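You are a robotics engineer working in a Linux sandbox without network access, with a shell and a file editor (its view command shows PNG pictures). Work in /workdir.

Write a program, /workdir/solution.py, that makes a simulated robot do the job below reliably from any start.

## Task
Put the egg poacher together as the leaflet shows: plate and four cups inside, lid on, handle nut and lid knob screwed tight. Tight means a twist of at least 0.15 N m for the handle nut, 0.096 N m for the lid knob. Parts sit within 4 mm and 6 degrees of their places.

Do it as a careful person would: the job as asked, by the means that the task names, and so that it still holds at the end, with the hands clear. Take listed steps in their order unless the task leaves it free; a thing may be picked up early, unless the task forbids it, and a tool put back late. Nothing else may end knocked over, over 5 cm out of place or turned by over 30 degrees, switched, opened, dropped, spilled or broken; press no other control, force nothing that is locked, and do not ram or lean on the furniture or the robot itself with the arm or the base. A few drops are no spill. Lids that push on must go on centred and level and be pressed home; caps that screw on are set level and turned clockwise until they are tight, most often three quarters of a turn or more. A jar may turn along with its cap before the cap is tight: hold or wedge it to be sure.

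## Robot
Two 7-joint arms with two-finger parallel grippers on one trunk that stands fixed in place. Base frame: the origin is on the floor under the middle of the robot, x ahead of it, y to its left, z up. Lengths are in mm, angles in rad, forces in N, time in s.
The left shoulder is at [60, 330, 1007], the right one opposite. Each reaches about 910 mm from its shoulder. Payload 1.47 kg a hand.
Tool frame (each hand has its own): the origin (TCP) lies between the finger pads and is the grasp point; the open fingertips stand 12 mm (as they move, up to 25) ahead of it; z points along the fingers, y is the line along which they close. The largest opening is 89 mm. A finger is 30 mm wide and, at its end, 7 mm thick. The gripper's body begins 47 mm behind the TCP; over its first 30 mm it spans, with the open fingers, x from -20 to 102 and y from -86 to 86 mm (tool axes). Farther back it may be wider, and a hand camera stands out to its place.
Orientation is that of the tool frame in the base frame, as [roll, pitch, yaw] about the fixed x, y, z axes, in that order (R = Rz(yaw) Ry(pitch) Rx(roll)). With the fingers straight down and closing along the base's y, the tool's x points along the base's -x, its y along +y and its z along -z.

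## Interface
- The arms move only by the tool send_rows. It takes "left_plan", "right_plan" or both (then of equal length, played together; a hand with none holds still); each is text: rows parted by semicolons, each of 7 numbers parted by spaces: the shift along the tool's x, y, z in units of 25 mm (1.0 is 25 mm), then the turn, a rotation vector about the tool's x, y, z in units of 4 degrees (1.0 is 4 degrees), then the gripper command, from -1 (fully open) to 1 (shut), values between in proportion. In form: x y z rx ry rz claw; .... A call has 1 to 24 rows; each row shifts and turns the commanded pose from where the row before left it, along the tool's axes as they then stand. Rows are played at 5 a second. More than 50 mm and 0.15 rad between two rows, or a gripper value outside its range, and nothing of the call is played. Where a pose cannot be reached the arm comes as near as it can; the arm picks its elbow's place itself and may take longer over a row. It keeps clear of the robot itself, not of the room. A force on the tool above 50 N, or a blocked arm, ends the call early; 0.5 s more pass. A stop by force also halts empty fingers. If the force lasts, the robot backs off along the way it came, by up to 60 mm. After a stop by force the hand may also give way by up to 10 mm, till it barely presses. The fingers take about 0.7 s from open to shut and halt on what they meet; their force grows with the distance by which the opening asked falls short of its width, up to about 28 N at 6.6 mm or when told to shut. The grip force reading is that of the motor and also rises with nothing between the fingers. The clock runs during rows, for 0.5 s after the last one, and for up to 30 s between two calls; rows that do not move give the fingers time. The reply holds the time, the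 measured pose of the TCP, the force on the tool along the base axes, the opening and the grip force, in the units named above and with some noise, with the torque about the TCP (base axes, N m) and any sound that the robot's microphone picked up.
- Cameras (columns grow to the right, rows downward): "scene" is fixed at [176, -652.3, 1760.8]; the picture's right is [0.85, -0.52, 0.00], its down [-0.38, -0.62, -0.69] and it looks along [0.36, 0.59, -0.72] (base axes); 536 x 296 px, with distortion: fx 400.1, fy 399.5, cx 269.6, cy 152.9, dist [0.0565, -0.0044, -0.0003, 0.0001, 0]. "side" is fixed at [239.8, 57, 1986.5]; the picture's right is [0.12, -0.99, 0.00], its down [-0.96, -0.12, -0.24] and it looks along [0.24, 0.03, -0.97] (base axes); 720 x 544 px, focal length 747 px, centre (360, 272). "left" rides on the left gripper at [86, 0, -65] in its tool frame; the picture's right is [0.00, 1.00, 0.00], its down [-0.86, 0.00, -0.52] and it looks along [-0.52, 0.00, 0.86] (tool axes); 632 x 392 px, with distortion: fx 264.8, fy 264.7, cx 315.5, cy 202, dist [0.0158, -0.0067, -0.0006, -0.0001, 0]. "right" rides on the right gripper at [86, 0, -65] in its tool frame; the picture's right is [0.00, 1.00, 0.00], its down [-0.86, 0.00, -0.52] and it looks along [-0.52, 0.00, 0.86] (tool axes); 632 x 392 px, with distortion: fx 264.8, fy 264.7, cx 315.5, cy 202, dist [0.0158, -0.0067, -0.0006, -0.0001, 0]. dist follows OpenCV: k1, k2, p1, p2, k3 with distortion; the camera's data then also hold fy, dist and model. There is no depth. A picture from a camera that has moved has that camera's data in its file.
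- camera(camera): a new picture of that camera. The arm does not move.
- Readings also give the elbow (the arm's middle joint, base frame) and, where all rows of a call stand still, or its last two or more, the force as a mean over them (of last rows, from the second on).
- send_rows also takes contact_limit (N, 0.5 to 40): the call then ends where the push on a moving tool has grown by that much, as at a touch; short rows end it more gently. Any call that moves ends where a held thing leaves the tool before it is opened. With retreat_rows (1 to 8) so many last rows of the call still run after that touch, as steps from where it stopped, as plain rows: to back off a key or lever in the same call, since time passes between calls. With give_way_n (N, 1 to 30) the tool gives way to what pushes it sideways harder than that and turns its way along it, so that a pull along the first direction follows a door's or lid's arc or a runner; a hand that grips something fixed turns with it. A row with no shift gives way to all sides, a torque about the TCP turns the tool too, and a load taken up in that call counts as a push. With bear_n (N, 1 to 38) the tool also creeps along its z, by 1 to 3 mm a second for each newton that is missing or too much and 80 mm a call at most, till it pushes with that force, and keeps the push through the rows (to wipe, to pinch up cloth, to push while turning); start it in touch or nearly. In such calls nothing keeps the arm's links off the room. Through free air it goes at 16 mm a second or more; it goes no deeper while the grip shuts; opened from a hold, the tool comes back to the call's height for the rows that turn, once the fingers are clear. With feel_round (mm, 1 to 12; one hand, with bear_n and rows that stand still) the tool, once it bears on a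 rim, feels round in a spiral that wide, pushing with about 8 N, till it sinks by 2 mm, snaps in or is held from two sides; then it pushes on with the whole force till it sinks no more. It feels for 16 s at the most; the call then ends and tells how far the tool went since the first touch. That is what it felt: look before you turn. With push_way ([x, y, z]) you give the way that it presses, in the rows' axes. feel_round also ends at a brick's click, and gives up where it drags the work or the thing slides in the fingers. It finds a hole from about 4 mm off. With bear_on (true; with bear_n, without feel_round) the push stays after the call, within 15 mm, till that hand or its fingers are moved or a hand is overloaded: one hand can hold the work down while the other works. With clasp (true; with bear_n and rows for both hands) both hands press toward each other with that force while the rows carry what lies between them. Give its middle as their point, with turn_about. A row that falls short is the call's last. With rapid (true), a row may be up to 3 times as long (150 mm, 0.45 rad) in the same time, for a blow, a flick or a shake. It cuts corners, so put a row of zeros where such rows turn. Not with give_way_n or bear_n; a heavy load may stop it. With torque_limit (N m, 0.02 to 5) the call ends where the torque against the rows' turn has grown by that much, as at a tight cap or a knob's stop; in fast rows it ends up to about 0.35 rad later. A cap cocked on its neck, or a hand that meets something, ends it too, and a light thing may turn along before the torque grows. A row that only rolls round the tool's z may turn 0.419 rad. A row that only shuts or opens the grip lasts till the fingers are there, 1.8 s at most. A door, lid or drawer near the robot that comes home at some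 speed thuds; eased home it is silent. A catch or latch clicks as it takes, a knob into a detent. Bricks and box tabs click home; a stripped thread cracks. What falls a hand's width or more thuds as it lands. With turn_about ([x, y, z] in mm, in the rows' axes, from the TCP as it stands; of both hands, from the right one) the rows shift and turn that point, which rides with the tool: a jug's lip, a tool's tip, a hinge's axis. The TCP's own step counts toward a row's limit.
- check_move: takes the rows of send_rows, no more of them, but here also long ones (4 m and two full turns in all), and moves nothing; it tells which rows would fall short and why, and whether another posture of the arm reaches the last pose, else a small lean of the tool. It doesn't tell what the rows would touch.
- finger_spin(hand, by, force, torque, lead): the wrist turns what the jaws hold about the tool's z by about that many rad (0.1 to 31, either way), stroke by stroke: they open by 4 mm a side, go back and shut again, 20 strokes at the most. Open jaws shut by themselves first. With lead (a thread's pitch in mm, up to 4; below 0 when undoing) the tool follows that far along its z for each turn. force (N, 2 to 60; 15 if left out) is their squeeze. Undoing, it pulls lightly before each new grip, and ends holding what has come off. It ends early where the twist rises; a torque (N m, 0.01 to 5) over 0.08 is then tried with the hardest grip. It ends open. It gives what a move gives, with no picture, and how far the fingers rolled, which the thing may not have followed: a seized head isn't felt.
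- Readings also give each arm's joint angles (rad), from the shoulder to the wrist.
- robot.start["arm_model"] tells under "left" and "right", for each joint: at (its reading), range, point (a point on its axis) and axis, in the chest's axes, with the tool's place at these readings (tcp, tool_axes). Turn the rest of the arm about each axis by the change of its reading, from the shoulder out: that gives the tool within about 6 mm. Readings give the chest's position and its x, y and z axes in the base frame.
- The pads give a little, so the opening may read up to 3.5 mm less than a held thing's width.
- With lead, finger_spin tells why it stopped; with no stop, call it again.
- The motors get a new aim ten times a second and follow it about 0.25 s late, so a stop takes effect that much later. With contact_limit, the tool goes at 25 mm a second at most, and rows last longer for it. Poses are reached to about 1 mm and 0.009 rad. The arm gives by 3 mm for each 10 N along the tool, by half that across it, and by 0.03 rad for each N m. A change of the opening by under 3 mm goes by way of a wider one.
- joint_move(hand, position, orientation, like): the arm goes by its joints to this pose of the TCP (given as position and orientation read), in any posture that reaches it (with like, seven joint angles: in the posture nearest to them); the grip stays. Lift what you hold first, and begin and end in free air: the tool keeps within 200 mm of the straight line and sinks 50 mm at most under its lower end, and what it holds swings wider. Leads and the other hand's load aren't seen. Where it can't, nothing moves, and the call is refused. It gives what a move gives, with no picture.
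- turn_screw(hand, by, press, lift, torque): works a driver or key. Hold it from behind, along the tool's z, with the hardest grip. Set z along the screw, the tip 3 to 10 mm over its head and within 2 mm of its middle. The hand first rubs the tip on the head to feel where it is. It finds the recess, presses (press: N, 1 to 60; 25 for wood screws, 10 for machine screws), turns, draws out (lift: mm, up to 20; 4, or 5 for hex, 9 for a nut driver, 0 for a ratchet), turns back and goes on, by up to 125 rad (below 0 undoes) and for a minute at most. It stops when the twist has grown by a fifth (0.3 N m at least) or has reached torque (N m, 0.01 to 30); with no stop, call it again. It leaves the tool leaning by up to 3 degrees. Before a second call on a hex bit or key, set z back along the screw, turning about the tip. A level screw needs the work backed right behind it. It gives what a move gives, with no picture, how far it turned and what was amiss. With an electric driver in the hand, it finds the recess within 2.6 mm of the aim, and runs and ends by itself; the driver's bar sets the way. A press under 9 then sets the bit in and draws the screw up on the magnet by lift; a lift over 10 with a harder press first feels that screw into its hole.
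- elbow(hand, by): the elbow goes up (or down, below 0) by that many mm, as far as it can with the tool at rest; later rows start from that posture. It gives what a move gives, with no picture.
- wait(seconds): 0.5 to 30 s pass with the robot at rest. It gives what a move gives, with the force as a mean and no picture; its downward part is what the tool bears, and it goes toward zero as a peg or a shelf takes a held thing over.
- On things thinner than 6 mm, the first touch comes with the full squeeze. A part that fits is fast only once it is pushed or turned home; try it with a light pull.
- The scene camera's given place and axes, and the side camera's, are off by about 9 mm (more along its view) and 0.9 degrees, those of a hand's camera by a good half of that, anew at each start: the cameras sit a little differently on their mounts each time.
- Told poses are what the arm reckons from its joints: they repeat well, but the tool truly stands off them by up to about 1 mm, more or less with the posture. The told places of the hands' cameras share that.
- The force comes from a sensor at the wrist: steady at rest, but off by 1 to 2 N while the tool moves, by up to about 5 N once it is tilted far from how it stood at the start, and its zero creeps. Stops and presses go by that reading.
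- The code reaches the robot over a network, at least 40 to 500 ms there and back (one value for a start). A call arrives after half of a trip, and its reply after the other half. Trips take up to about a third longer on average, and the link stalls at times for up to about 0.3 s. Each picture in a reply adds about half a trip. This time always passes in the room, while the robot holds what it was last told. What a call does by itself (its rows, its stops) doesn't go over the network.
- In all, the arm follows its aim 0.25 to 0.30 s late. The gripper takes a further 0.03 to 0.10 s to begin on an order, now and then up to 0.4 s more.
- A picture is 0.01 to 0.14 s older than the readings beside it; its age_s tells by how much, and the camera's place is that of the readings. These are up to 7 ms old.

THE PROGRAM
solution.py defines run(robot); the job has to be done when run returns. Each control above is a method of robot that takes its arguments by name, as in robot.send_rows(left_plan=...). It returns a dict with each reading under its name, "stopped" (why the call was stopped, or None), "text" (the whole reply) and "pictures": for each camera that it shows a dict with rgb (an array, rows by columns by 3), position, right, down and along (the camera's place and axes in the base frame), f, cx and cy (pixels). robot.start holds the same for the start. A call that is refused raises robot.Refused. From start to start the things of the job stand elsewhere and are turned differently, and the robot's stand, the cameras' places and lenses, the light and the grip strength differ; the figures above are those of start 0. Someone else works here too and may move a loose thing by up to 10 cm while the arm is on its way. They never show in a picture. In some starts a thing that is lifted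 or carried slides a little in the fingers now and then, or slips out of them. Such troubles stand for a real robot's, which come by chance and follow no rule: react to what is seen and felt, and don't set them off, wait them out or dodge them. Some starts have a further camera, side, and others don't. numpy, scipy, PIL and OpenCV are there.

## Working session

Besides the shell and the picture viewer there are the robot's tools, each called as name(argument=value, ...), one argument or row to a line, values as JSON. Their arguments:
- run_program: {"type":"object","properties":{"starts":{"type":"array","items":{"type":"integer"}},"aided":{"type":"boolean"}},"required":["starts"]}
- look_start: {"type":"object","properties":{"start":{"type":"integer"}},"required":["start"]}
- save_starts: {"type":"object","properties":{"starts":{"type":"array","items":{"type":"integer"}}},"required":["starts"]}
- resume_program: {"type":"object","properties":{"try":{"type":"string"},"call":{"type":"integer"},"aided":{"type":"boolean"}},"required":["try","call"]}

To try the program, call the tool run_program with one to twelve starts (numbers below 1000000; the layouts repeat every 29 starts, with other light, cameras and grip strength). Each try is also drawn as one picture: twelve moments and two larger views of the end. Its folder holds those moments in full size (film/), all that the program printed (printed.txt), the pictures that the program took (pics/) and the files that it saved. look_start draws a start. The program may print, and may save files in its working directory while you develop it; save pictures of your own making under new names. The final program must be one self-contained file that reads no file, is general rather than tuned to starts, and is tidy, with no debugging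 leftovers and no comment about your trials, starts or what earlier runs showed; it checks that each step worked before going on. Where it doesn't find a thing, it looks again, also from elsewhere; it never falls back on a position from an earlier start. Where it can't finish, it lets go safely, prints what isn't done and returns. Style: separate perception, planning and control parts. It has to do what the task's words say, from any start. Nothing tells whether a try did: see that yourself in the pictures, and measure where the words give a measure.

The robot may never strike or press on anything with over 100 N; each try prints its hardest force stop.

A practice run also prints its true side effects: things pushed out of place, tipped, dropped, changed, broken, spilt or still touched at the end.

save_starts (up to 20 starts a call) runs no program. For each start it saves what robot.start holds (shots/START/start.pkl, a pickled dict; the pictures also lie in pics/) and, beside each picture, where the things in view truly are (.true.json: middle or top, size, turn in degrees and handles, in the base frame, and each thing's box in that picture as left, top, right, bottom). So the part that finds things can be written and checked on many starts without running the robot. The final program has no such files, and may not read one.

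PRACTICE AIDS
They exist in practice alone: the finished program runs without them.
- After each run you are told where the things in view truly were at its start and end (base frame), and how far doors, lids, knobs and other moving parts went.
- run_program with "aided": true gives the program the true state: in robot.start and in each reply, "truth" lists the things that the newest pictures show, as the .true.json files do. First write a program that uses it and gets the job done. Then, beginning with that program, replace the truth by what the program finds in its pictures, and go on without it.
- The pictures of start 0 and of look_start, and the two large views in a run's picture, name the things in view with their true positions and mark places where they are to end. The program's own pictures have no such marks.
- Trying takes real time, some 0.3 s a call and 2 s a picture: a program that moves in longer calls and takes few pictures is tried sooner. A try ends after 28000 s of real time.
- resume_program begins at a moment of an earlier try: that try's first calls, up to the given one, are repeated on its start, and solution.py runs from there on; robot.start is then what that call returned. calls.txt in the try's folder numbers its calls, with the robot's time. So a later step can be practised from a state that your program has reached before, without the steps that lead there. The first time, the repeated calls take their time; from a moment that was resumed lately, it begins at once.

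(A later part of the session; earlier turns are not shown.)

```bash
cd /workdir/dev; cat parts/12_find.py parts/15_scene.py parts/16_track.py parts/20_kin.py parts/22_grips.py
```

```text
def template(part, yaw, step):
    """A part as seen from above, centred on its body: two channels of edges and one of colour."""
    half = step * np.ceil((norm(part.box - part.body.middle).max() + 15) / step)
    layers = np.zeros((int(2 * half / step) + 1,) * 2 + (3,), np.float32)
    pose = Pose.upright((half, half, 0), yaw) @ Pose(-part.body.middle)
    points, tangents = part.edges(part.middle + (1, 1, 3000))
    level = (abs(points[:, 2] - part.outline) < 8) & (abs(tangents[:, 2]) < 0.5)
    rows, columns, _ = np.int32(np.round(pose @ points[level] / step)).T
    np.add.at(layers[..., :2], (rows, columns), doubled((tangents[level] @ pose.R.T)[:, :2] * [1, -1]) / level.sum())
    inside = cv2.fillConvexPoly(np.zeros(layers.shape[:2], np.uint8),
                                cv2.convexHull(np.int32(np.round(pose @ part.body.surface / step))[:, 1::-1].copy()), 1)
    around = abs(cv2.distanceTransform(1 - inside, cv2.DIST_L2, 3) * step - 10) < 5
    layers[..., 2] = inside / inside.sum() - around / around.sum()
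    return layers


def likely_places(views, part, scene, near, reach, count):
    """Upright poses of the body's middle where the views look most like that part, the best first."""
    step = 2.5
    grid = Grid(near - reach, near + reach, step)
    colour = part.colour or (lambda rgb: np.zeros(rgb.shape[:2]))
    seen = grid.average(views, lambda rgb: np.dstack([widened(thin_edges(rgb), 1), colour(rgb)]),
                        scene.ground(grid.points()) + part.outline - part.box[0, 2])
    yaws = np.arange(0, part.period, 5 * DEG) if part in (HANDLE, PLATE) else [0.0]
    likeness = np.array([correlate(seen, template(part, yaw, step)) for yaw in yaws])
    best, places = np.where(scene.may_hold(grid.points()), likeness.max(0), -1), []
    for _ in range(count):
        row, column = np.unravel_index(best.argmax(), best.shape)
        places.append(Pose.upright(grid.points()[row, column], yaws[likeness[:, row, column].argmax()]))
        best[norm(grid.xy - grid.xy[row, column]) < part.body.span / 2] = -1
    return places


def spun(views, part, pose):
    """The poses, turned about the part's axis, at which its features show best."""
    if part.features is None:
        return [pose]
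    radius = norm(np.cross(part.features.surface, part.axis)).max()
    poses = [pose @ Pose(R=rotation(part.axis * angle))
             for angle in np.linspace(0, part.period, int(part.period * radius / 2.5), endpoint=False)]
    scores = np.array([evidence(*match(views, part.features, p, 1)) for p in poses])
    peaks = np.flatnonzero((scores >= np.maximum(np.roll(scores, 1), np.roll(scores, -1))))
    return [poses[i] for i in sorted(peaks, key=lambda i: -scores[i])[:3] if scores[i] >= scores.max() - 0.4 * np.ptp(scores)]


def resting_fits(views, part, place, scene):
    """For each way that the part's body may lie near that place: whether it is level, and its best shift."""
    footprint = place @ (1.2 * (part.body.surface - part.body.middle))
    for height, (tilt, count) in itertools.product(np.unique(scene.support(footprint)), part.tilts):
        turns = (full_circle(count)[:, None] + np.array([-4, -2, 0, 2, 4] if part is HANDLE else [0]) * DEG).ravel()
        for turn in turns:
            start = Pose.upright(place.p, place.yaw + turn) @ Pose(R=rotation(tilt * DEG * Y)) @ Pose(-part.body.middle)
            start = start.shifted((height - (start @ part.body.surface)[:, 2].min()) * Z)
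            yield count == 1, Fit(views, part.body, start, (8, 8, 0, 0, 0, 0)).scan()


def identify(views, part, place, scene, last_seen=None):
    """The best fit of a part whose body lies about at that place, whichever way up it is."""
    rough = sorted(resting_fits(views, part, place, scene), key=lambda entry: -entry[1].evidence)
    guesses = [(level, fit.pose) for rank, (level, fit) in enumerate(rough) if rank < 4 or level]
    sway, fits = min(5.0, 250 / part.body.span), []
    for level, guess in guesses + ([(False, last_seen)] if last_seen else []):
        spread = np.array([1.2, 1.2, 0.3, 0, 0, sway] if level else [1.5, 1.5, 2, sway, sway, sway])
        pose = guess if guess is last_seen else Fit(views, part.body, guess, spread).search().polish().pose
        for turned in spun(views, part, pose):
            turns = np.maximum(spread[3:] / 2, 4 * abs(turned.R @ part.axis))
            fit = Fit(views, part, turned, np.r_[spread[:3], turns], Pose(pose @ part.body.middle))
            fit.search((1, 1, 0)).polish()
            fits.append((fit.evidence * scene.plausibility(part, fit.pose) * (1.12 if level else 1), fit))
    best = max(fits, key=lambda entry: entry[0])[1]
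    if part is HANDLE and chamfer_on_top(views, best.pose):
        best = Fit(views, HANDLE, best.pose @ Pose(R=rotation(np.pi * X)), np.full(6, 0.3)).polish()
    return best


def chamfer_on_top(views, pose):
    """Whether the handle is the other way up: its faces differ only in the chamfer under its square hole."""
    votes = 0.0
    for view, face in itertools.product(views, (1, -1)):
        facing = face * pose.z @ unit(view.camera.p - pose.p)
        strips = Grid((5.5, -4), (10.5, 4), 1).points(7.5 * face)
        points = pose @ np.array([strips @ rotation(Z * angle) for angle in full_circle(4)])
        if facing > 0.35 and view.sees(points[:, 0, 0]).all():
            colours = view.sample(view.rgb, view.project(points)).mean(2)
            unlike_face = norm(colours - colours[:, -1:])
            votes += face * facing * (np.mean(unlike_face[:, 2] / (unlike_face.max(1) + 5)) - 0.45)
    return votes > 0


def best_views(views, point, count=3):
    showing = [view for view in views if view.sees(point + 15 * towards(full_circle(4))).all()]
    return sorted(showing, key=lambda view: norm(view.camera.p - point))[:count]


def colour_share(views, part, pose):
    """How much of the part's colour the views show where its body would be; middling if they hardly show it."""
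    points = pose @ part.body.surface
    shades = [part.colour(view.sample(view.rgb, view.project(points)))[view.sees(points)] for view in views]
    return np.concatenate(shades + [np.full(len(points) // 8, 0.3)]).mean()


def convincing(fit, least_score=0.2):
    """Whether a fitted part is really there."""
    part = fit.shape
    return fit.score > least_score and (part.colour is None or colour_share(fit.views, part, fit.pose) > 0.2)


def find_leaflet(views, board):
    """The leaflet's stand, searched for along the back of the board."""
    starts = [board @ Pose((BOARD_HALF[0] + x, y, -BOARD_THICKNESS)) for x in range(0, 80, 15) for y in range(-120, 121, 15)]
    starts.sort(key=lambda pose: -match(views, LEAFLET, pose, 3)[0])
    return max((Fit(views, LEAFLET, pose, (6, 6, 0, 0, 0, 0.5)).search((3, 2, 1, 0)) for pose in starts[:4]),
               key=lambda fit: fit.score)
class Thing:
    """A part and where it is: loose on the counter, or riding on a host (a thing or an arm)."""

    def __init__(self, part, pose):
        self.part, self.host, self.local = part, None, pose

    @property
    def pose(self):
        return self.host.pose @ self.local if self.host else self.local

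    @pose.setter
    def pose(self, pose):
        self.local = self.host.pose.inverse() @ pose if self.host else pose

    middle = property(lambda self: self.pose @ self.part.body.middle)
    points = property(lambda self: self.pose @ self.part.surface)

    def attach(self, host):
        pose, self.host = self.pose, host
        self.pose = pose


class Skyline:
    """The heights of a cloud of points, spread sideways by 20 mm or more."""

    LOW, CELL, SIZE = np.array([100, -1000]), 10, (120, 200)

    def __init__(self, points, floor):
        self.heights = np.full(self.SIZE, floor, float)
        np.maximum.at(self.heights, self._cells(points), points[:, 2])
        self.heights = cv2.dilate(self.heights, np.ones((5, 5)))

    def _cells(self, points):
        return tuple(np.clip((points[:, :2] - self.LOW) // self.CELL, 0, np.subtract(self.SIZE, 1)).astype(int).T)

    def shortfall(self, points):
        """How far the points would have to rise to be above it."""
        return (self.heights[self._cells(points)] - points[:, 2]).max()


class Screen:
    """Tells which lines of sight a cloud of points blocks."""

    LOW, CELL, SIZE = np.array([100, -1000, 650]), 6, (200, 334, 100)

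    def __init__(self, points):
        self.filled = np.zeros(self.SIZE, bool)
        self.filled[self._cells(points)] = True

    def _cells(self, points):
        return tuple(np.clip((points - self.LOW) / self.CELL, 0, np.subtract(self.SIZE, 1)).astype(int).T)

    def hides(self, points, eye):
        sight = points[:, None] + np.arange(11, 180, 4)[:, None] * unit(eye - points)[:, None]
        return self.filled[self._cells(sight)].any(0)


class Scene:
    """The counter with the board, the leaflet and the things that have been found."""

    AREA = np.array([(-400, -590), (310, 590)])

    def __init__(self, board, leaflet):
        self.board, self.leaflet, self.things = board, leaflet, []
        self.middle = board @ np.append(self.AREA.mean(0), 0)
        stand = [leaflet @ (LEAFLET.surface * [1, 1, share]) for share in (1, 0.7, 0.4)]
        self.fixtures = np.vstack(stand + [board @ rib.surface for rib in BOARD_RIBS])

    def all(self, part):
        return [thing for thing in self.things if thing.part is part]

    def the(self, part):
        return self.all(part)[0]

    def riders(self, host):
        """The things that ride on the host, and those that ride on them."""
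        return [rider for thing in self.things if thing.host is host for rider in [thing] + self.riders(thing)]

    def without(self, *things):
        twin = copy.copy(self)
        twin.things = [thing for thing in self.things if thing not in things]
        return twin

    @property
    def points(self):
        return np.vstack([self.fixtures] + [thing.points for thing in self.things])

    def skyline(self, least_height):
        return Skyline(self.points, self.board.p[2] + least_height)

    def ground(self, points, margin=0.0):
        """The height of the board or the counter under the points, with the board taken that much larger."""
        on_board = (abs(self.board.inverse() @ points)[..., :2] < BOARD_HALF + margin).all(-1)
        return self.board.p[2] - BOARD_THICKNESS * ~on_board

    def support(self, points, margin=0.0):
        """The same with the board's ribs."""
        height, local = self.ground(points, margin), self.board.inverse() @ points
        for rib in BOARD_RIBS:
            on_rib = ((local > rib.box[0] - margin) & (local < rib.box[1] + margin))[..., :2].all(-1)
            height = height + on_rib * rib.box[1, 2]
        return height

    def plausibility(self, part, pose):
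        """1 for a part that would lie still like that; less if it would topple, float or be sunk in."""
        points = pose @ part.surface
        gaps = points[:, 2] - self.support(points, 4)
        off = max(gaps.min(), (self.ground(points, -4) - points[:, 2]).max(), 0)
        feet = cv2.convexHull(np.float32(points[gaps < max(gaps.min(), 0) + 2.5, :2]))
        steady = cv2.pointPolygonTest(feet, (pose @ part.body.middle)[:2], True) > -6
        return (1 if steady else 0.75) * (0.6 + 0.4 / (1 + (off / 3) ** 2))

    def may_hold(self, points):
        """Whether the middle of a further thing could be over these points."""
        local = (self.board.inverse() @ points)[..., :2]
        free = ((local > self.AREA[0]) & (local < self.AREA[1])).all(-1)
        behind = self.leaflet.inverse() @ points
        free &= (behind[..., 0] < 0) | (abs(behind[..., 1]) > LEAFLET.box[1, 1])
        for thing in self.things:
            local = thing.pose.inverse() @ (points * [1, 1, 0] + thing.middle * Z)
            free &= (norm(local - np.clip(local, *thing.part.box)) > 5 if thing.part is HANDLE
                     else level_distance(points, thing.middle) > thing.part.body.box[1, 0] + 5)
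        return free
SEARCH_ORDER = (PAN, PLATE, LID, CUP, HANDLE, KNOB, NUT)
WHOLE_COUNTER = np.array([355, 590, 0])


def fit_at(views, part, place, scene, last_seen=None):
    """Identifies a part in those of the views that show its place best."""
    nearest = best_views(views, place.at_height(scene.ground(place.p) + part.box[1, 2]).p, 6 if part is PAN else 3)
    return identify(nearest or views[:1], part, place, scene, last_seen)


def read_scene(views, board):
    """Everything on the counter, as views from high above show it."""
    scene = Scene(board, find_leaflet(views, board).pose)
    for part in SEARCH_ORDER:
        count = len(PLATE_HOLES) if part is CUP else 1
        for place in likely_places(views, part, scene, scene.middle, WHOLE_COUNTER, count):
            scene.things.append(Thing(part, fit_at(views, part, place, scene).pose))
    return scene


def unobstructed(views, scene, *things):
    """The views, knowing that all but these things may stand in the way."""
    screen = Screen(scene.without(*things).points)
    return [view.behind(screen) for view in views]


def refind(views, scene, thing):
    """The best fit of a loose thing at or near the place where it was last seen, or None."""
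    views, others = unobstructed(views, scene, thing), scene.without(thing)
    fits = [identify(views, thing.part, Pose.upright(thing.middle, thing.pose.yaw), others, thing.pose)]
    if not convincing(fits[0], 0.36):
        fits += [fit_at(views, thing.part, place, others) for place in likely_places(views, thing.part, others, thing.middle, 170, 2)]
    return max(filter(convincing, fits), key=lambda fit: fit.score, default=None)


def track(views, scene, thing, spread, frame=None):
    """Fits a thing again from about where it is thought to be."""
    return Fit(unobstructed(views, scene, thing), thing.part, thing.pose, spread, frame).search().polish()


def track_in_hand(view, scene, thing, pinch):
    """Fits a held thing, which may have slid and swung in the pinch (a frame with the tool's axes)."""
    slight = track([view], scene, thing, (1.5, 0.3, 1.5, 0.5, 3, 0.5), pinch)
    roll, fits = 5 if thing.part is CUP else 1, []
    for slide, angle in itertools.product((0, 5), np.arange(-30, 31, 15) * DEG):
        start = thing.pose.turned(pinch.y * angle, pinch.p).shifted(slide * pinch.z)
        fits.append(Fit(slight.views, thing.part, start, (3, 0.4, 3, roll, 7, 3), pinch).search((3, 2, 2, 1, 1, 0)).polish())
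    return max([slight] + fits, key=lambda fit: fit.evidence * (1.3 if fit is slight else 1))


def assembly_fit(views, scene, spread, pose=None):
    """A fit, not yet run, of the pan with all that is on it as one shape."""
    pan = scene.the(PAN)
    members = [pan] + scene.riders(pan)
    shape = Shape(3, *(solid.moved(pan.pose.inverse() @ member.pose) for member in members for solid in member.part.solids))
    return Fit(unobstructed(views, scene, *members), shape, pose or pan.pose, spread, Pose((pose or pan.pose).p))


def refind_assembly(views, scene):
    """The pose of the pan with all that is on it, also after it has been pushed or turned."""
    pan = scene.the(PAN)
    fits = [assembly_fit(views, scene, (4, 4, 0.4, 0, 0, 5)).scan(blur=2).scan((5,)).search().polish()]
    if fits[0].score < 0.27:
        others = scene.without(pan, *scene.riders(pan))
        for place in likely_places(views, PAN, others, pan.pose.p, 260, 2):
            wide = assembly_fit(views, scene, (2, 2, 0.4, 0, 0, 2))
            poses = [Pose.upright(place.at_height(scene.ground(place.p, 60)).p, yaw) for yaw in full_circle(90)]
            pose = max(poses, key=lambda pose: evidence(*match(wide.views, wide.shape, pose, 2)))
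            fits.append(assembly_fit(views, scene, (2, 2, 0.4, 0, 0, 2), pose).search().polish())
    return max(fits, key=lambda fit: fit.score)
class Kinematics:
    """One arm's chain, for judging reach and choosing postures."""

    REACH = 643.0

    def __init__(self, model, chest):
        self.zero = np.array(model["at"])
        self.limits = np.array(model["range"])
        self.points = chest @ np.array(model["point"])
        self.axes = unit(np.array(model["axis"]) @ chest.R.T)
        self.tool = chest @ Pose(model["tcp"], np.array(model["tool_axes"]).T)
        self.shoulder = self.points[0]

    def forward(self, angles):
        """The tool's pose, and a point on and the direction of each joint's axis."""
        turn, shift = np.eye(3), np.zeros(3)
        points, axes = np.empty((7, 3)), np.empty((7, 3))
        for i in range(7):
            points[i], axes[i] = turn @ self.points[i] + shift, turn @ self.axes[i]
            turn = turn @ rotation(self.axes[i] * (angles[i] - self.zero[i]))
            shift = points[i] - turn @ self.points[i]
        return Pose(shift, turn) @ self.tool, points, axes

    def bearing(self, point):
        return azimuth(point - self.shoulder)

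    def twist(self, pose):
        """The tool's heading from straight away from the shoulder; about the last joint's angle."""
        return wrap(heading_and_lean(pose.R)[0] - self.bearing(pose.p))

    def wrist(self, tcp, along):
        """About where the wrist's centre is when the tool stands there and points along that."""
        away = tcp - self.shoulder
        return tcp - 247 * along - 76 * unit(away - along * (away * along).sum(-1, keepdims=True))

    def strain(self, tools, most_lean=65 * DEG):
        """How awkward each tool pose (4 x 4) is for the arm; infinite if it is beyond it."""
        tcp, along = tools[..., :3, 3], tools[..., :3, 2]
        lean = np.arccos(np.clip(-along[..., 2], -1, 1))
        heading = np.arctan2(tools[..., 1, 0] + tools[..., 0, 1], tools[..., 0, 0] - tools[..., 1, 1])
        twist, stretch = abs(wrap(heading - self.bearing(tcp))), norm(self.wrist(tcp, along) - self.shoulder)
        cost = (lean / (30 * DEG)) ** 2 + (twist / (125 * DEG)) ** 4 + np.maximum(stretch - self.REACH + 25, 0) ** 2 / 400
        return np.where((lean < most_lean) & (twist < 155 * DEG) & (stretch < self.REACH) & (stretch > 230), cost, np.inf)

    def drawn_in(self, pose):
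        """The pose, shifted level towards the shoulder as far as is needed to reach it."""
        wrist = self.wrist(pose.p, pose.z) - self.shoulder
        excess = norm(wrist[:2]) - np.sqrt(self.REACH ** 2 - wrist[2] ** 2)
        return pose.shifted(-max(excess, 0) * towards(azimuth(wrist)))

    def path(self, start, goal, steps):
        """Poses on a straight line, turning the way round that the wrist can follow."""
        leans = [heading_and_lean(pose.R)[1] for pose in (start, goal)]
        headings = [self.twist(pose) + self.bearing(pose.p) for pose in (start, goal)]
        return [Pose(start.p + t * (goal.p - start.p),
                     tool_axes(headings[0] + t * (headings[1] - headings[0]),
                               leans[0] + t * (leans[1] - leans[0])))
                for t in np.arange(1, steps + 1) / steps]

    def _step(self, angles, goal):
        tool, points, axes = self.forward(angles)
        miss = np.r_[(goal.p - tool.p) / 300, cv2.Rodrigues(goal.R @ tool.R.T)[0].ravel()]
        jacobian = np.vstack([np.cross(axes, tool.p - points).T / 300, axes.T])
        weighted = jacobian * [1, 1, 0.15, 1, 1, 1, 1]
        change = weighted.T @ np.linalg.solve(jacobian @ weighted.T + 2e-3 * np.eye(6), miss)
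        change *= min(1.0, 0.5 / max(abs(change).max(), 1e-9))
        return np.clip(angles + change, self.limits[:, 0] + 0.3, self.limits[:, 1] - 0.3), norm(miss)

    def posture(self, goal):
        """Joint angles with the elbow up that reach the pose with room to spare, or None."""
        angles = np.array([0, 0, 0, 1.6, 0, 1.5, 0.0])
        angles[0] = self.bearing(goal.p - 250 * goal.z) * np.sign(self.axes[0, 2])
        for pose in self.path(self.forward(angles)[0], goal, 6):
            angles, _ = self._step(angles, pose)
        for _ in range(14):
            angles, miss = self._step(angles, goal)
            if miss < 2e-3:
                return angles if abs(angles[2]) < 0.9 else None
        return None
HOVER = 50.0
DEAD_END = 20.0


@dataclass(frozen=True)
class Grip:
    """The tool's pose in a part's frame as it pinches one of its holds, and the centre of the pinch."""

    pose: Pose
    hold: Hold
    centre: tuple


class Grips:
    """All the ways to pinch a part: from each side, pitched about the closing line, off centre or shallow."""

    PITCHES = np.r_[-5, 5, np.arange(-170, 181, 10)] * DEG

    def __init__(self, part):
        self.all, costs, centred = [], [], []
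        for hold in part.holds:
            for spin, pitch, aside, shallow in itertools.product(full_circle(hold.sides), self.PITCHES, (0, -8, 8), (0, 1)):
                frame = Pose(R=rotation(part.axis * spin)) @ Pose(hold.centre, rotation(Y * pitch) @ tool_axes(0))
                tip = hold.depth * (0.4 if shallow else 1)
                tool = frame @ Pose(aside * X + (tip - tip_reach(hold.width)) * Z - FINGER_OFFSET)
                self.all.append(Grip(tool, hold, tuple(frame.p)))
                costs.append(1.0 * bool(aside) + 2.0 * shallow)
                centred.append(not aside)
        self.matrices = np.array([grip.pose.matrix for grip in self.all])
        self.tilts = np.arccos(np.clip(-self.matrices[:, 2, 2], -1, 1))
        self.costs = np.array(costs)
        self.for_fitting = np.array([grip.hold.for_fitting for grip in self.all])
        self.coaxial = np.array(centred) & (self.tilts < DEG)


grips_of = cache(Grips)


@cache
def fouls_part(part, grip):
    """Whether the hand would meet the part elsewhere than with its pads."""
    return any_within(grip.pose.inverse() @ part.surface, hand_boxes(grip.hold.width + 1, grip.hold.width + 6), -0.8)


class Site:
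    """A place where an arm is to take or leave a part, among the things that stand near."""

    GAPS = ((20, 0.0), (12, 0.6), (6, 2.0))

    def __init__(self, scene, chain, pose):
        self.scene, self.chain, self.pose = scene, chain, pose
        self._rooms = {}

    @cached_property
    def obstacles(self):
        points = self.scene.points
        distance = level_distance(points, self.pose.p)
        return points[(distance < 450) & (points[:, 2] > self.pose.p[2] - 10 + (distance - 300).clip(0) / 4)]

    def _has_room(self, tool, width, gap):
        boxes = hand_boxes(width, width + gap)
        lattice = tool @ box_points(boxes, 3)
        if (lattice[:, 2] - self.scene.ground(lattice, 3)).min() < 0.9:
            return False
        return not any_within(tool.inverse() @ self.obstacles, boxes - [HOVER * Z, 0 * Z], (gap / 5, gap / 5, 0.9))

    def room(self, grip):
        """The widest gap that the fingers can come in with, and a cost for its narrowness."""
        if grip not in self._rooms:
            tool = self.pose @ grip.pose
            gaps = (entry for entry in self.GAPS if self._has_room(tool, grip.hold.width, entry[0]))
            self._rooms[grip] = next(gaps, (0, np.inf))
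        return self._rooms[grip]

    def in_reach(self, grip):
        tool = self.pose @ grip.pose
        wrist = self.chain.wrist(tool.p, tool.z)
        return (wrist[2] > self.scene.board.p[2] + 85 and norm(self.obstacles - wrist).min(initial=np.inf) > 85
                and self.chain.posture(tool) is not None)


def cheapest(costs, surcharge, patience=600):
    """The least total and its index, where `surcharge(*index)` is too dear to work out for all of them."""
    best = (np.inf, None)
    for flat in np.argsort(costs, axis=None)[:patience]:
        if costs.flat[flat] >= best[0] - 0.05:
            break
        index = np.unravel_index(flat, costs.shape)
        total = costs[index] + surcharge(*index, best[0] - 0.05 - costs[index])
        if total < best[0]:
            best = (total, index)
    return best
```

```bash
cd /workdir/dev; cat parts/24_plan.py parts/30_control.py
```

```text
@dataclass
class Transfer:
    """An arm takes a thing by a grip, with the fingers `gap` wider than it, to bring it to a goal."""

    arm: "Arm"
    grip: Grip
    gap: float
    goal: Pose
    cost: float


def best_of(plans):
    return min(filter(None, plans), key=lambda plan: plan.cost, default=None)


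def nearest_arm(arms, point):
    return min(arms, key=lambda arm: level_distance(point, arm.chain.shoulder))


def arm_by_the_stud(arms, pan_pose):
    """The arm that can work on the pan's stud while the other one holds the far rim."""
    return max(arms, key=lambda arm: arm.outward @ pan_pose.x)


def screwing_strain(arms, pan_pose):
    """How awkward it is to stand a hand straight over the worse of the pan's two screws."""
    nut, knob = (Pose(pan_pose @ top, tool_axes(0)).matrix for top in (PAN_STUD + 160 * Z, 200 * Z))
    return max(arm_by_the_stud(arms, pan_pose).chain.strain(nut), min(arm.chain.strain(knob) for arm in arms))


def handle_place(scene):
    """Points of the handle as it will stand out from the pan."""
    return scene.the(PAN).pose @ HANDLE_STEP.seats[0] @ HANDLE.surface


def hand_bulk(chain, tool):
    """Points through the open hand and round the wrist."""
    wrist = chain.wrist(tool.p, tool.z)
    return np.vstack([tool @ box_points(hand_boxes(20, 89), 4), box_points(np.array([[wrist - 60, wrist + 60]]), 3)])


def hands_clash(first, second):
    boxes = [hand_boxes(grip.hold.width, grip.hold.width + 16) for grip in (first, second)]
    between = first.pose.inverse() @ second.pose
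    return (any_within(between @ box_points(boxes[1], 5), boxes[0], 3.5)
            or any_within(between.inverse() @ box_points(boxes[0], 5), boxes[1], 3.5))


class TransferPlanner:
    """Plans how to move one thing on towards the seats of a step, in the scene as it is now."""

    def __init__(self, scene, arms, thing, step=None):
        self.scene, self.arms, self.step = scene.without(thing), arms, step
        self.part, self.pose, self.middle, self.grips = thing.part, thing.pose, thing.middle, grips_of(thing.part)
        self.riders, self.seats = scene.riders(thing), step.free_seats(scene) if step else []
        self.fitters = [arm_by_the_stud(arms, scene.the(PAN).pose)] if step and step.steadied else arms
        self.site = cache(lambda arm, pose, rise=0: Site(self.scene, arm.chain, pose.shifted(rise * Z)))

    def _transfer(self, arm, pose, allowed, goals, goal_costs=0.0, rises=(0, 20)):
        """The best grip, of those allowed, by which the arm gets the thing from that pose to one of the goals."""
        grips, start = self.grips, self.site(arm, pose)
        usable = np.flatnonzero(allowed & (grips.tilts < 65 * DEG))
        taking = (grips.costs + grips.tilts)[usable] + arm.chain.strain(pose.matrix @ grips.matrices[usable])
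        leaving = np.max([[arm.chain.strain(goal.shifted(rise * Z).matrix @ grips.matrices[usable]) for goal in goals]
                          for rise in rises], 0)

        def surcharge(row, column, budget):
            grip, end = grips.all[usable[row]], self.site(arm, goals[column], rises[0])
            if np.isinf(end.room(grip)[1]) or fouls_part(self.part, grip):
                return np.inf
            cost = start.room(grip)[1] + end.room(grip)[1] / 4
            return cost if cost < budget and end.in_reach(grip) and start.in_reach(grip) else np.inf

        cost, index = cheapest(taking[:, None] + leaving.T + goal_costs, surcharge, 600 * len(goals))
        if index is None:
            return None
        grip = grips.all[usable[index[0]]]
        return Transfer(arm, grip, start.room(grip)[0], goals[index[1]], cost)

    def fitting(self, pose=None):
        """How to take the thing, from where it lies or from that pose, straight to a seat."""
        allowed = self.grips.for_fitting & (self.grips.coaxial if self.step.twist else self.grips.tilts < 25 * DEG)
        return best_of(self._transfer(arm, pose or self.pose, allowed, self.seats, rises=(self.step.slack / 2, self.step.hover))
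                       for arm in self.fitters)

    def _parking_places(self, arm):
        """For one free spot after another, the handiest first: poses in which the thing stands level there."""
        near, radius = self.seats[0].p if self.seats else self.middle, self.part.box[1, 1]
        taken = cKDTree(np.vstack([self.scene.points, handle_place(self.scene)])[:, :2])
        spots = Grid((320, -520), (740, 520), 20).points().reshape(-1, 3)
        spots[:, 2] = self.scene.ground(spots)
        stretches = [level_distance(spots, user.chain.shoulder) for user in (arm, nearest_arm(self.fitters, near))]
        costs = ((level_distance(spots, self.middle) + level_distance(spots, near)) / 500
                 + np.maximum(70 + radius - taken.query(spots[:, :2])[0], 0) / 30
                 + sum((np.maximum(abs(stretch - 510) - 70, 0) / 60) ** 2 for stretch in stretches))
        costs[self.scene.ground(spots, radius + 20) != self.scene.ground(spots, -radius)] = np.inf

        def has_room(points):
            return (points[:, 0].min() > COUNTER_FRONT and taken.query(points[:, :2])[0].min() > 20
                    and np.ptp([self.scene.ground(points, margin) for margin in (0, 10)]) == 0)

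        while np.isfinite(costs.min()):
            spot = spots[costs.argmin()]
            poses = [Pose.upright(spot, yaw) @ Pose(-self.part.middle * [1, 1, 0] - self.part.box[0, 2] * Z)
                     for yaw in full_circle(12)]
            poses = [pose for pose in poses if has_room(pose @ self.part.surface[::5])]
            costs[level_distance(spots, spot) < (70 if poses else 25)] = np.inf
            if poses:
                yield poses

    def _onward_costs(self, poses):
        """What it would cost to fit the thing from each of these poses, which differ only in their yaw."""
        plans = [self.fitting(pose) for pose in (poses if self.part.features else poses[:1]) if self.step]
        return np.array([plan.cost if plan else DEAD_END for plan in plans] or [0.0])

    def parking(self):
        """How to stand the thing upright on a free spot from which it is then easy to fit."""
        plans = []
        for arm in self.arms:
            for goals in itertools.islice(self._parking_places(arm), 3):
                if self._transfer(arm, self.pose, True, goals):
                    plans.append(self._transfer(arm, self.pose, True, goals, self._onward_costs(goals)))
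                    if plans[-1] and plans[-1].cost < DEAD_END:
                        break
        return best_of(plans)

    def putting_down(self, arm, grip):
        """Where the arm, which holds the thing by that grip, can stand it."""
        for goals in itertools.islice(self._parking_places(arm), 12):
            sites = [self.site(arm, goal) for goal in goals]
            costs = np.array([arm.chain.strain((site.pose @ grip.pose).matrix) + site.room(grip)[1] for site in sites])
            if np.isfinite(costs.min()):
                _, index = cheapest(costs + self._onward_costs(goals), lambda i, _: 0 if sites[i].in_reach(grip) else np.inf)
                if index:
                    return goals[index[0]]
        return None

    def handover(self):
        """Two transfers that meet in the air, after which the second arm holds the thing from its top."""
        grips, giver = self.grips, nearest_arm(self.arms, self.middle)
        taker, start = next(arm for arm in self.arms if arm is not giver), self.site(giver, self.pose)
        taking = grips.costs + giver.chain.strain(self.pose.matrix @ grips.matrices)
        firsts, seconds = np.flatnonzero(np.isfinite(taking)), np.flatnonzero(grips.coaxial & (grips.costs == 0))
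        lever = np.array([norm(grip.hold.centre - self.part.middle) / 100 for grip in grips.all])

        def surcharge(row, column, budget):
            first, second = grips.all[firsts[row]], grips.all[seconds[column]]
            if start.room(first)[1] >= budget or fouls_part(self.part, first) or hands_clash(first, second):
                return np.inf
            return start.room(first)[1] if start.in_reach(first) and self._meeting({giver: first, taker: second}) else np.inf

        cost, index = cheapest((taking + lever)[firsts, None] + lever[seconds], surcharge, 4000)
        if index is None:
            return None
        first, second = grips.all[firsts[index[0]]], grips.all[seconds[index[1]]]
        meeting = self._meeting({giver: first, taker: second})
        return Transfer(giver, first, start.room(first)[0], meeting, cost), Transfer(taker, second, 16, meeting, cost)

    def _meeting(self, grips):
        """A pose of the thing, low in front of the robot, at which both arms can hold it by their grips."""
        left, right = (grips[arm].pose for arm in self.arms)
        across = Pose(R=rotation(swing(unit(left.z - right.z), -Y))) @ Pose(-(left.p + right.p) / 2)
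        skyline, poses = self.scene.skyline(20), []

        def tools(pose, *backs):
            return [(arm.chain, (pose @ grip.pose).backed(back)) for arm, grip in grips.items() for back in backs]

        for x, roll in itertools.product((420, 480, 540), full_circle(12)):
            pose = Pose((x, 0, 0), rotation(Y * roll)) @ across
            bulk = [hand_bulk(*tool) for tool in tools(pose, 0, HOVER)] + [pose @ self.part.surface]
            poses.append(pose.shifted((skyline.shortfall(np.vstack(bulk)) + 45) * Z))
        costs = [pose.p[2] / 30 + sum(chain.strain(tool.matrix, 100 * DEG) for chain, tool in tools(pose, 0)) for pose in poses]

        def surcharge(i, _):
            return 0 if all(chain.posture(tool) is not None for chain, tool in tools(poses[i], 0, 2 * HOVER)) else np.inf

        _, index = cheapest(np.array(costs), surcharge)
        return poses[index[0]] if index else None

    def holding(self, arm, busy_spot):
        """How the arm can hold the thing still, well away from a spot where the other hand works."""
        far = level_distance((self.pose.matrix @ self.grips.matrices)[:, :3, 3], busy_spot) > 195
        return self._transfer(arm, self.pose, far, [self.pose])

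    def sliding(self):
        """How to slide the pan the shortest way to where its screws are well within reach."""
        others = cKDTree(self.scene.without(*self.riders).points[:, :2])
        load = np.vstack([self.pose @ PAN.surface] + [rider.points for rider in self.riders])[::3]
        for shift in sorted(Grid((-200, -200), (200, 200), 10).points().reshape(-1, 3), key=norm)[1:]:
            if screwing_strain(self.arms, self.pose.shifted(shift)) > 0.5:
                continue
            if all(others.query((load + share * shift)[:, :2])[0].min() > 4 for share in (0.5, 1)):
                in_line = abs(self.grips.matrices[:, :3, 1] @ self.pose.R.T @ unit(shift)) > 0.7
                return best_of(self._transfer(arm, self.pose, in_line, [self.pose.shifted(shift)]) for arm in self.arms)
        return None


def viewpoints(scene, arm, target, screen, distance, count):
    """Tool poses from which the hand's camera has the target in sight from unlike directions."""
    skyline, bearing, candidates, chosen = scene.skyline(45), arm.chain.bearing(target), [], []
    for twist, lean, aside in itertools.product(np.arange(-120, 121, 30) * DEG, np.arange(0, 46, 15) * DEG, (0, 0.3)):
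        axes = Pose(R=tool_axes(bearing + twist, lean_towards(towards(bearing), lean)))
        camera = axes @ CAMERA_ON_TOOL
        tool = axes.shifted(target - distance * unit(camera.z - aside * camera.y) - camera.p)
        lift = max(skyline.shortfall(hand_bulk(arm.chain, tool)) + 15, 0)
        tool = tool.shifted(lift * Z)
        eye = tool @ CAMERA_ON_TOOL.p
        hidden = screen.hides(target + 12 * towards(full_circle(6)), eye).mean()
        cost = arm.chain.strain(tool.matrix) / 2 + lift / 40 + aside + 6 * hidden
        if np.isfinite(cost):
            candidates.append((cost, tool, unit(eye - target)))
    while candidates and len(chosen) < count:
        candidates.sort(key=lambda c: c[0] + sum(5 * max(1 - norm(c[2] - other[2]) / 0.8, 0) for other in chosen))
        best = candidates.pop(0)
        if arm.chain.posture(best[1]) is not None:
            chosen.append(best)
    return sorted((tool for _, tool, _ in chosen), key=arm.chain.twist, reverse=bool(arm.chain.twist(arm.aim) > 0))


def route(scene, arm, goal):
    """Waypoints to the goal that keep the hand and its load just above everything on the way."""
    load = scene.riders(arm)
    skyline = scene.without(*[thing for thing in scene.things if isinstance(thing.host, Arm)]).skyline(45)
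    top = -np.inf
    for pose in [arm.aim] + arm.chain.path(arm.aim, goal, 16):
        bulk = [hand_bulk(arm.chain, pose)] + [pose @ thing.local @ thing.part.surface for thing in load]
        top = max(top, pose.p[2] + skyline.shortfall(np.vstack(bulk)) + 14)
    return [arm.chain.drawn_in(pose.at_height(top)) for pose in (arm.aim, goal) if pose.p[2] < top - 3] + [goal]
class Trouble(Exception):
    """A step did not work out."""


class Link:
    """The robot with its newest readings."""

    def __init__(self, robot):
        self.robot, self.readings = robot, dict(robot.start)

    def call(self, control, **arguments):
        try:
            reply = getattr(self.robot, control)(**arguments)
        except self.robot.Refused as refusal:
            raise Trouble(f"{control} was refused: {refusal}") from refusal
        self.readings.update(reply)
        return reply


class Arm:
    """Moves one arm and its gripper."""

    FULL_OPENING = 89.0

    def __init__(self, link, side):
        self.link, self.side = link, side
        chest = Pose(link.readings["chest position"], np.array(link.readings["chest axes"]).T)
        self.chain = Kinematics(link.readings["arm_model"][side], chest)
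        self.offset, self.mount = np.zeros(3), np.zeros(6)
        self.aim, self.asked_opening, self.grip = self.pose, self.FULL_OPENING, None
        self.first_pose = self.pose
        self.outward = np.sign(self.chain.shoulder[1]) * Y
        self.home = Pose(390 * X + 520 * self.outward + 1040 * Z, tool_axes(0))

    def _reading(self, name):
        return np.array(self.link.readings[f"{self.side}_{name}"], float)

    @property
    def pose(self):
        return Pose(self._reading("position") + self.offset,
                    Rotation.from_euler("xyz", self._reading("orientation")).as_matrix())

    opening = property(lambda self: float(self._reading("opening")))
    force = property(lambda self: self._reading("ft_force"))
    torque = property(lambda self: self._reading("wrist_torque"))
    at_home = property(lambda self: norm(self.pose.p - self.home.p) < 20)
    tangled = property(lambda self: abs(self._reading("joint angles")[2]) > 1.3)
    stopped = property(lambda self: self.link.readings["stopped"])

    def _rows(self, poses):
        claw = np.clip(1 - 2 * self.asked_opening / self.FULL_OPENING, -1, 1)
        steps = [a.inverse() @ b for a, b in zip([self.aim] + poses, poses)]
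        return ";".join(" ".join(f"{v:.5f}" for v in (*step.p / 25, *rotvec(step.R) / (4 * DEG), claw))
                        for step in steps)

    def can_follow(self, poses):
        rows = self._rows(poses[::-(len(poses) // 24 + 1)][::-1])
        return "every row is in reach" in self.link.call("check_move", **{f"{self.side}_plan": rows})["text"]

    def play(self, poses, **options):
        """Sends the tool through the poses, one row each; tells whether it got to the last."""
        for i in range(0, len(poses), 24):
            batch = poses[i:i + 24]
            reply = self.link.call("send_rows", **{f"{self.side}_plan": self._rows(batch)}, **options)
            self.aim = batch[-1]
            if reply["stopped"] or "out of reach" in reply["text"]:
                self.aim = self.pose
                return False
        return True

    def through(self, waypoints, step=35.0, turn_step=0.14):
        """Poses, a row apart, along straight lines through the waypoints, with a pause at each."""
        poses = []
        for start, goal in zip([self.aim] + waypoints, waypoints):
            fine = [start] + self.chain.path(start, goal, 12)
            turn = 12 * max(a.angle_to(b) for a, b in zip(fine, fine[1:]))
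            steps = int(np.ceil(max(norm(goal.p - start.p) / step, turn / turn_step, 1)))
            poses += self.chain.path(start, goal, steps) + [goal]
        return poses

    def move(self, goal, step=35.0, **options):
        return self.play(self.through([goal], step), **options)

    def back_off(self, distance=HOVER):
        """Draws the hand back along its fingers."""
        self.play(self.through([self.aim.backed(20), self.chain.drawn_in(self.aim.backed(distance))], step=12))

    def settle(self, goal, tolerance=0.4, tries=4):
        """Works off the joints' dead band until the measured pose is the goal."""
        for _ in range(tries):
            miss, turn = goal.p - self.pose.p, rotvec(goal.R @ self.pose.R.T)
            if norm(miss[:2]) < tolerance and abs(miss[2]) < 1 and norm(turn) < 0.4 * DEG:
                break
            self.play([self.aim.shifted(0.8 * miss).turned(0.6 * turn)])

    def jump(self, goal):
        """Goes by the joints into the preferred posture for a pose high above the work."""
        angles = self.chain.posture(goal)
        if angles is None:
            raise Trouble(f"the {self.side} arm has no posture for a pose")
        self.link.call("joint_move", hand=self.side, position=(goal.p - self.offset).tolist(), like=angles.tolist(),
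                       orientation=Rotation.from_matrix(goal.R).as_euler("xyz").tolist())
        self.aim = self.pose

    def set_opening(self, opening):
        self.asked_opening = opening
        self.play([self.aim])
        return self.opening

    def spin(self, **arguments):
        """Rolls what the jaws hold; gives how far they rolled and why they stopped, if they did."""
        reply = self.link.call("finger_spin", hand=self.side, **arguments)
        self.aim, self.asked_opening = self.pose, self.opening
        return reply["fingers rolled"], reply["stopped"]

    def view(self):
        """Takes a picture, and ties the arm's readings to the frame its camera's place is told in."""
        view = View(self.link.call("camera", camera=self.side)["pictures"][self.side], self.opening, self.mount)
        correction = (view.tool.p - self.pose.p) * (0.4 if self.offset.any() else 1)
        self.offset, self.aim = self.offset + correction, self.aim.shifted(correction)
        return view
```

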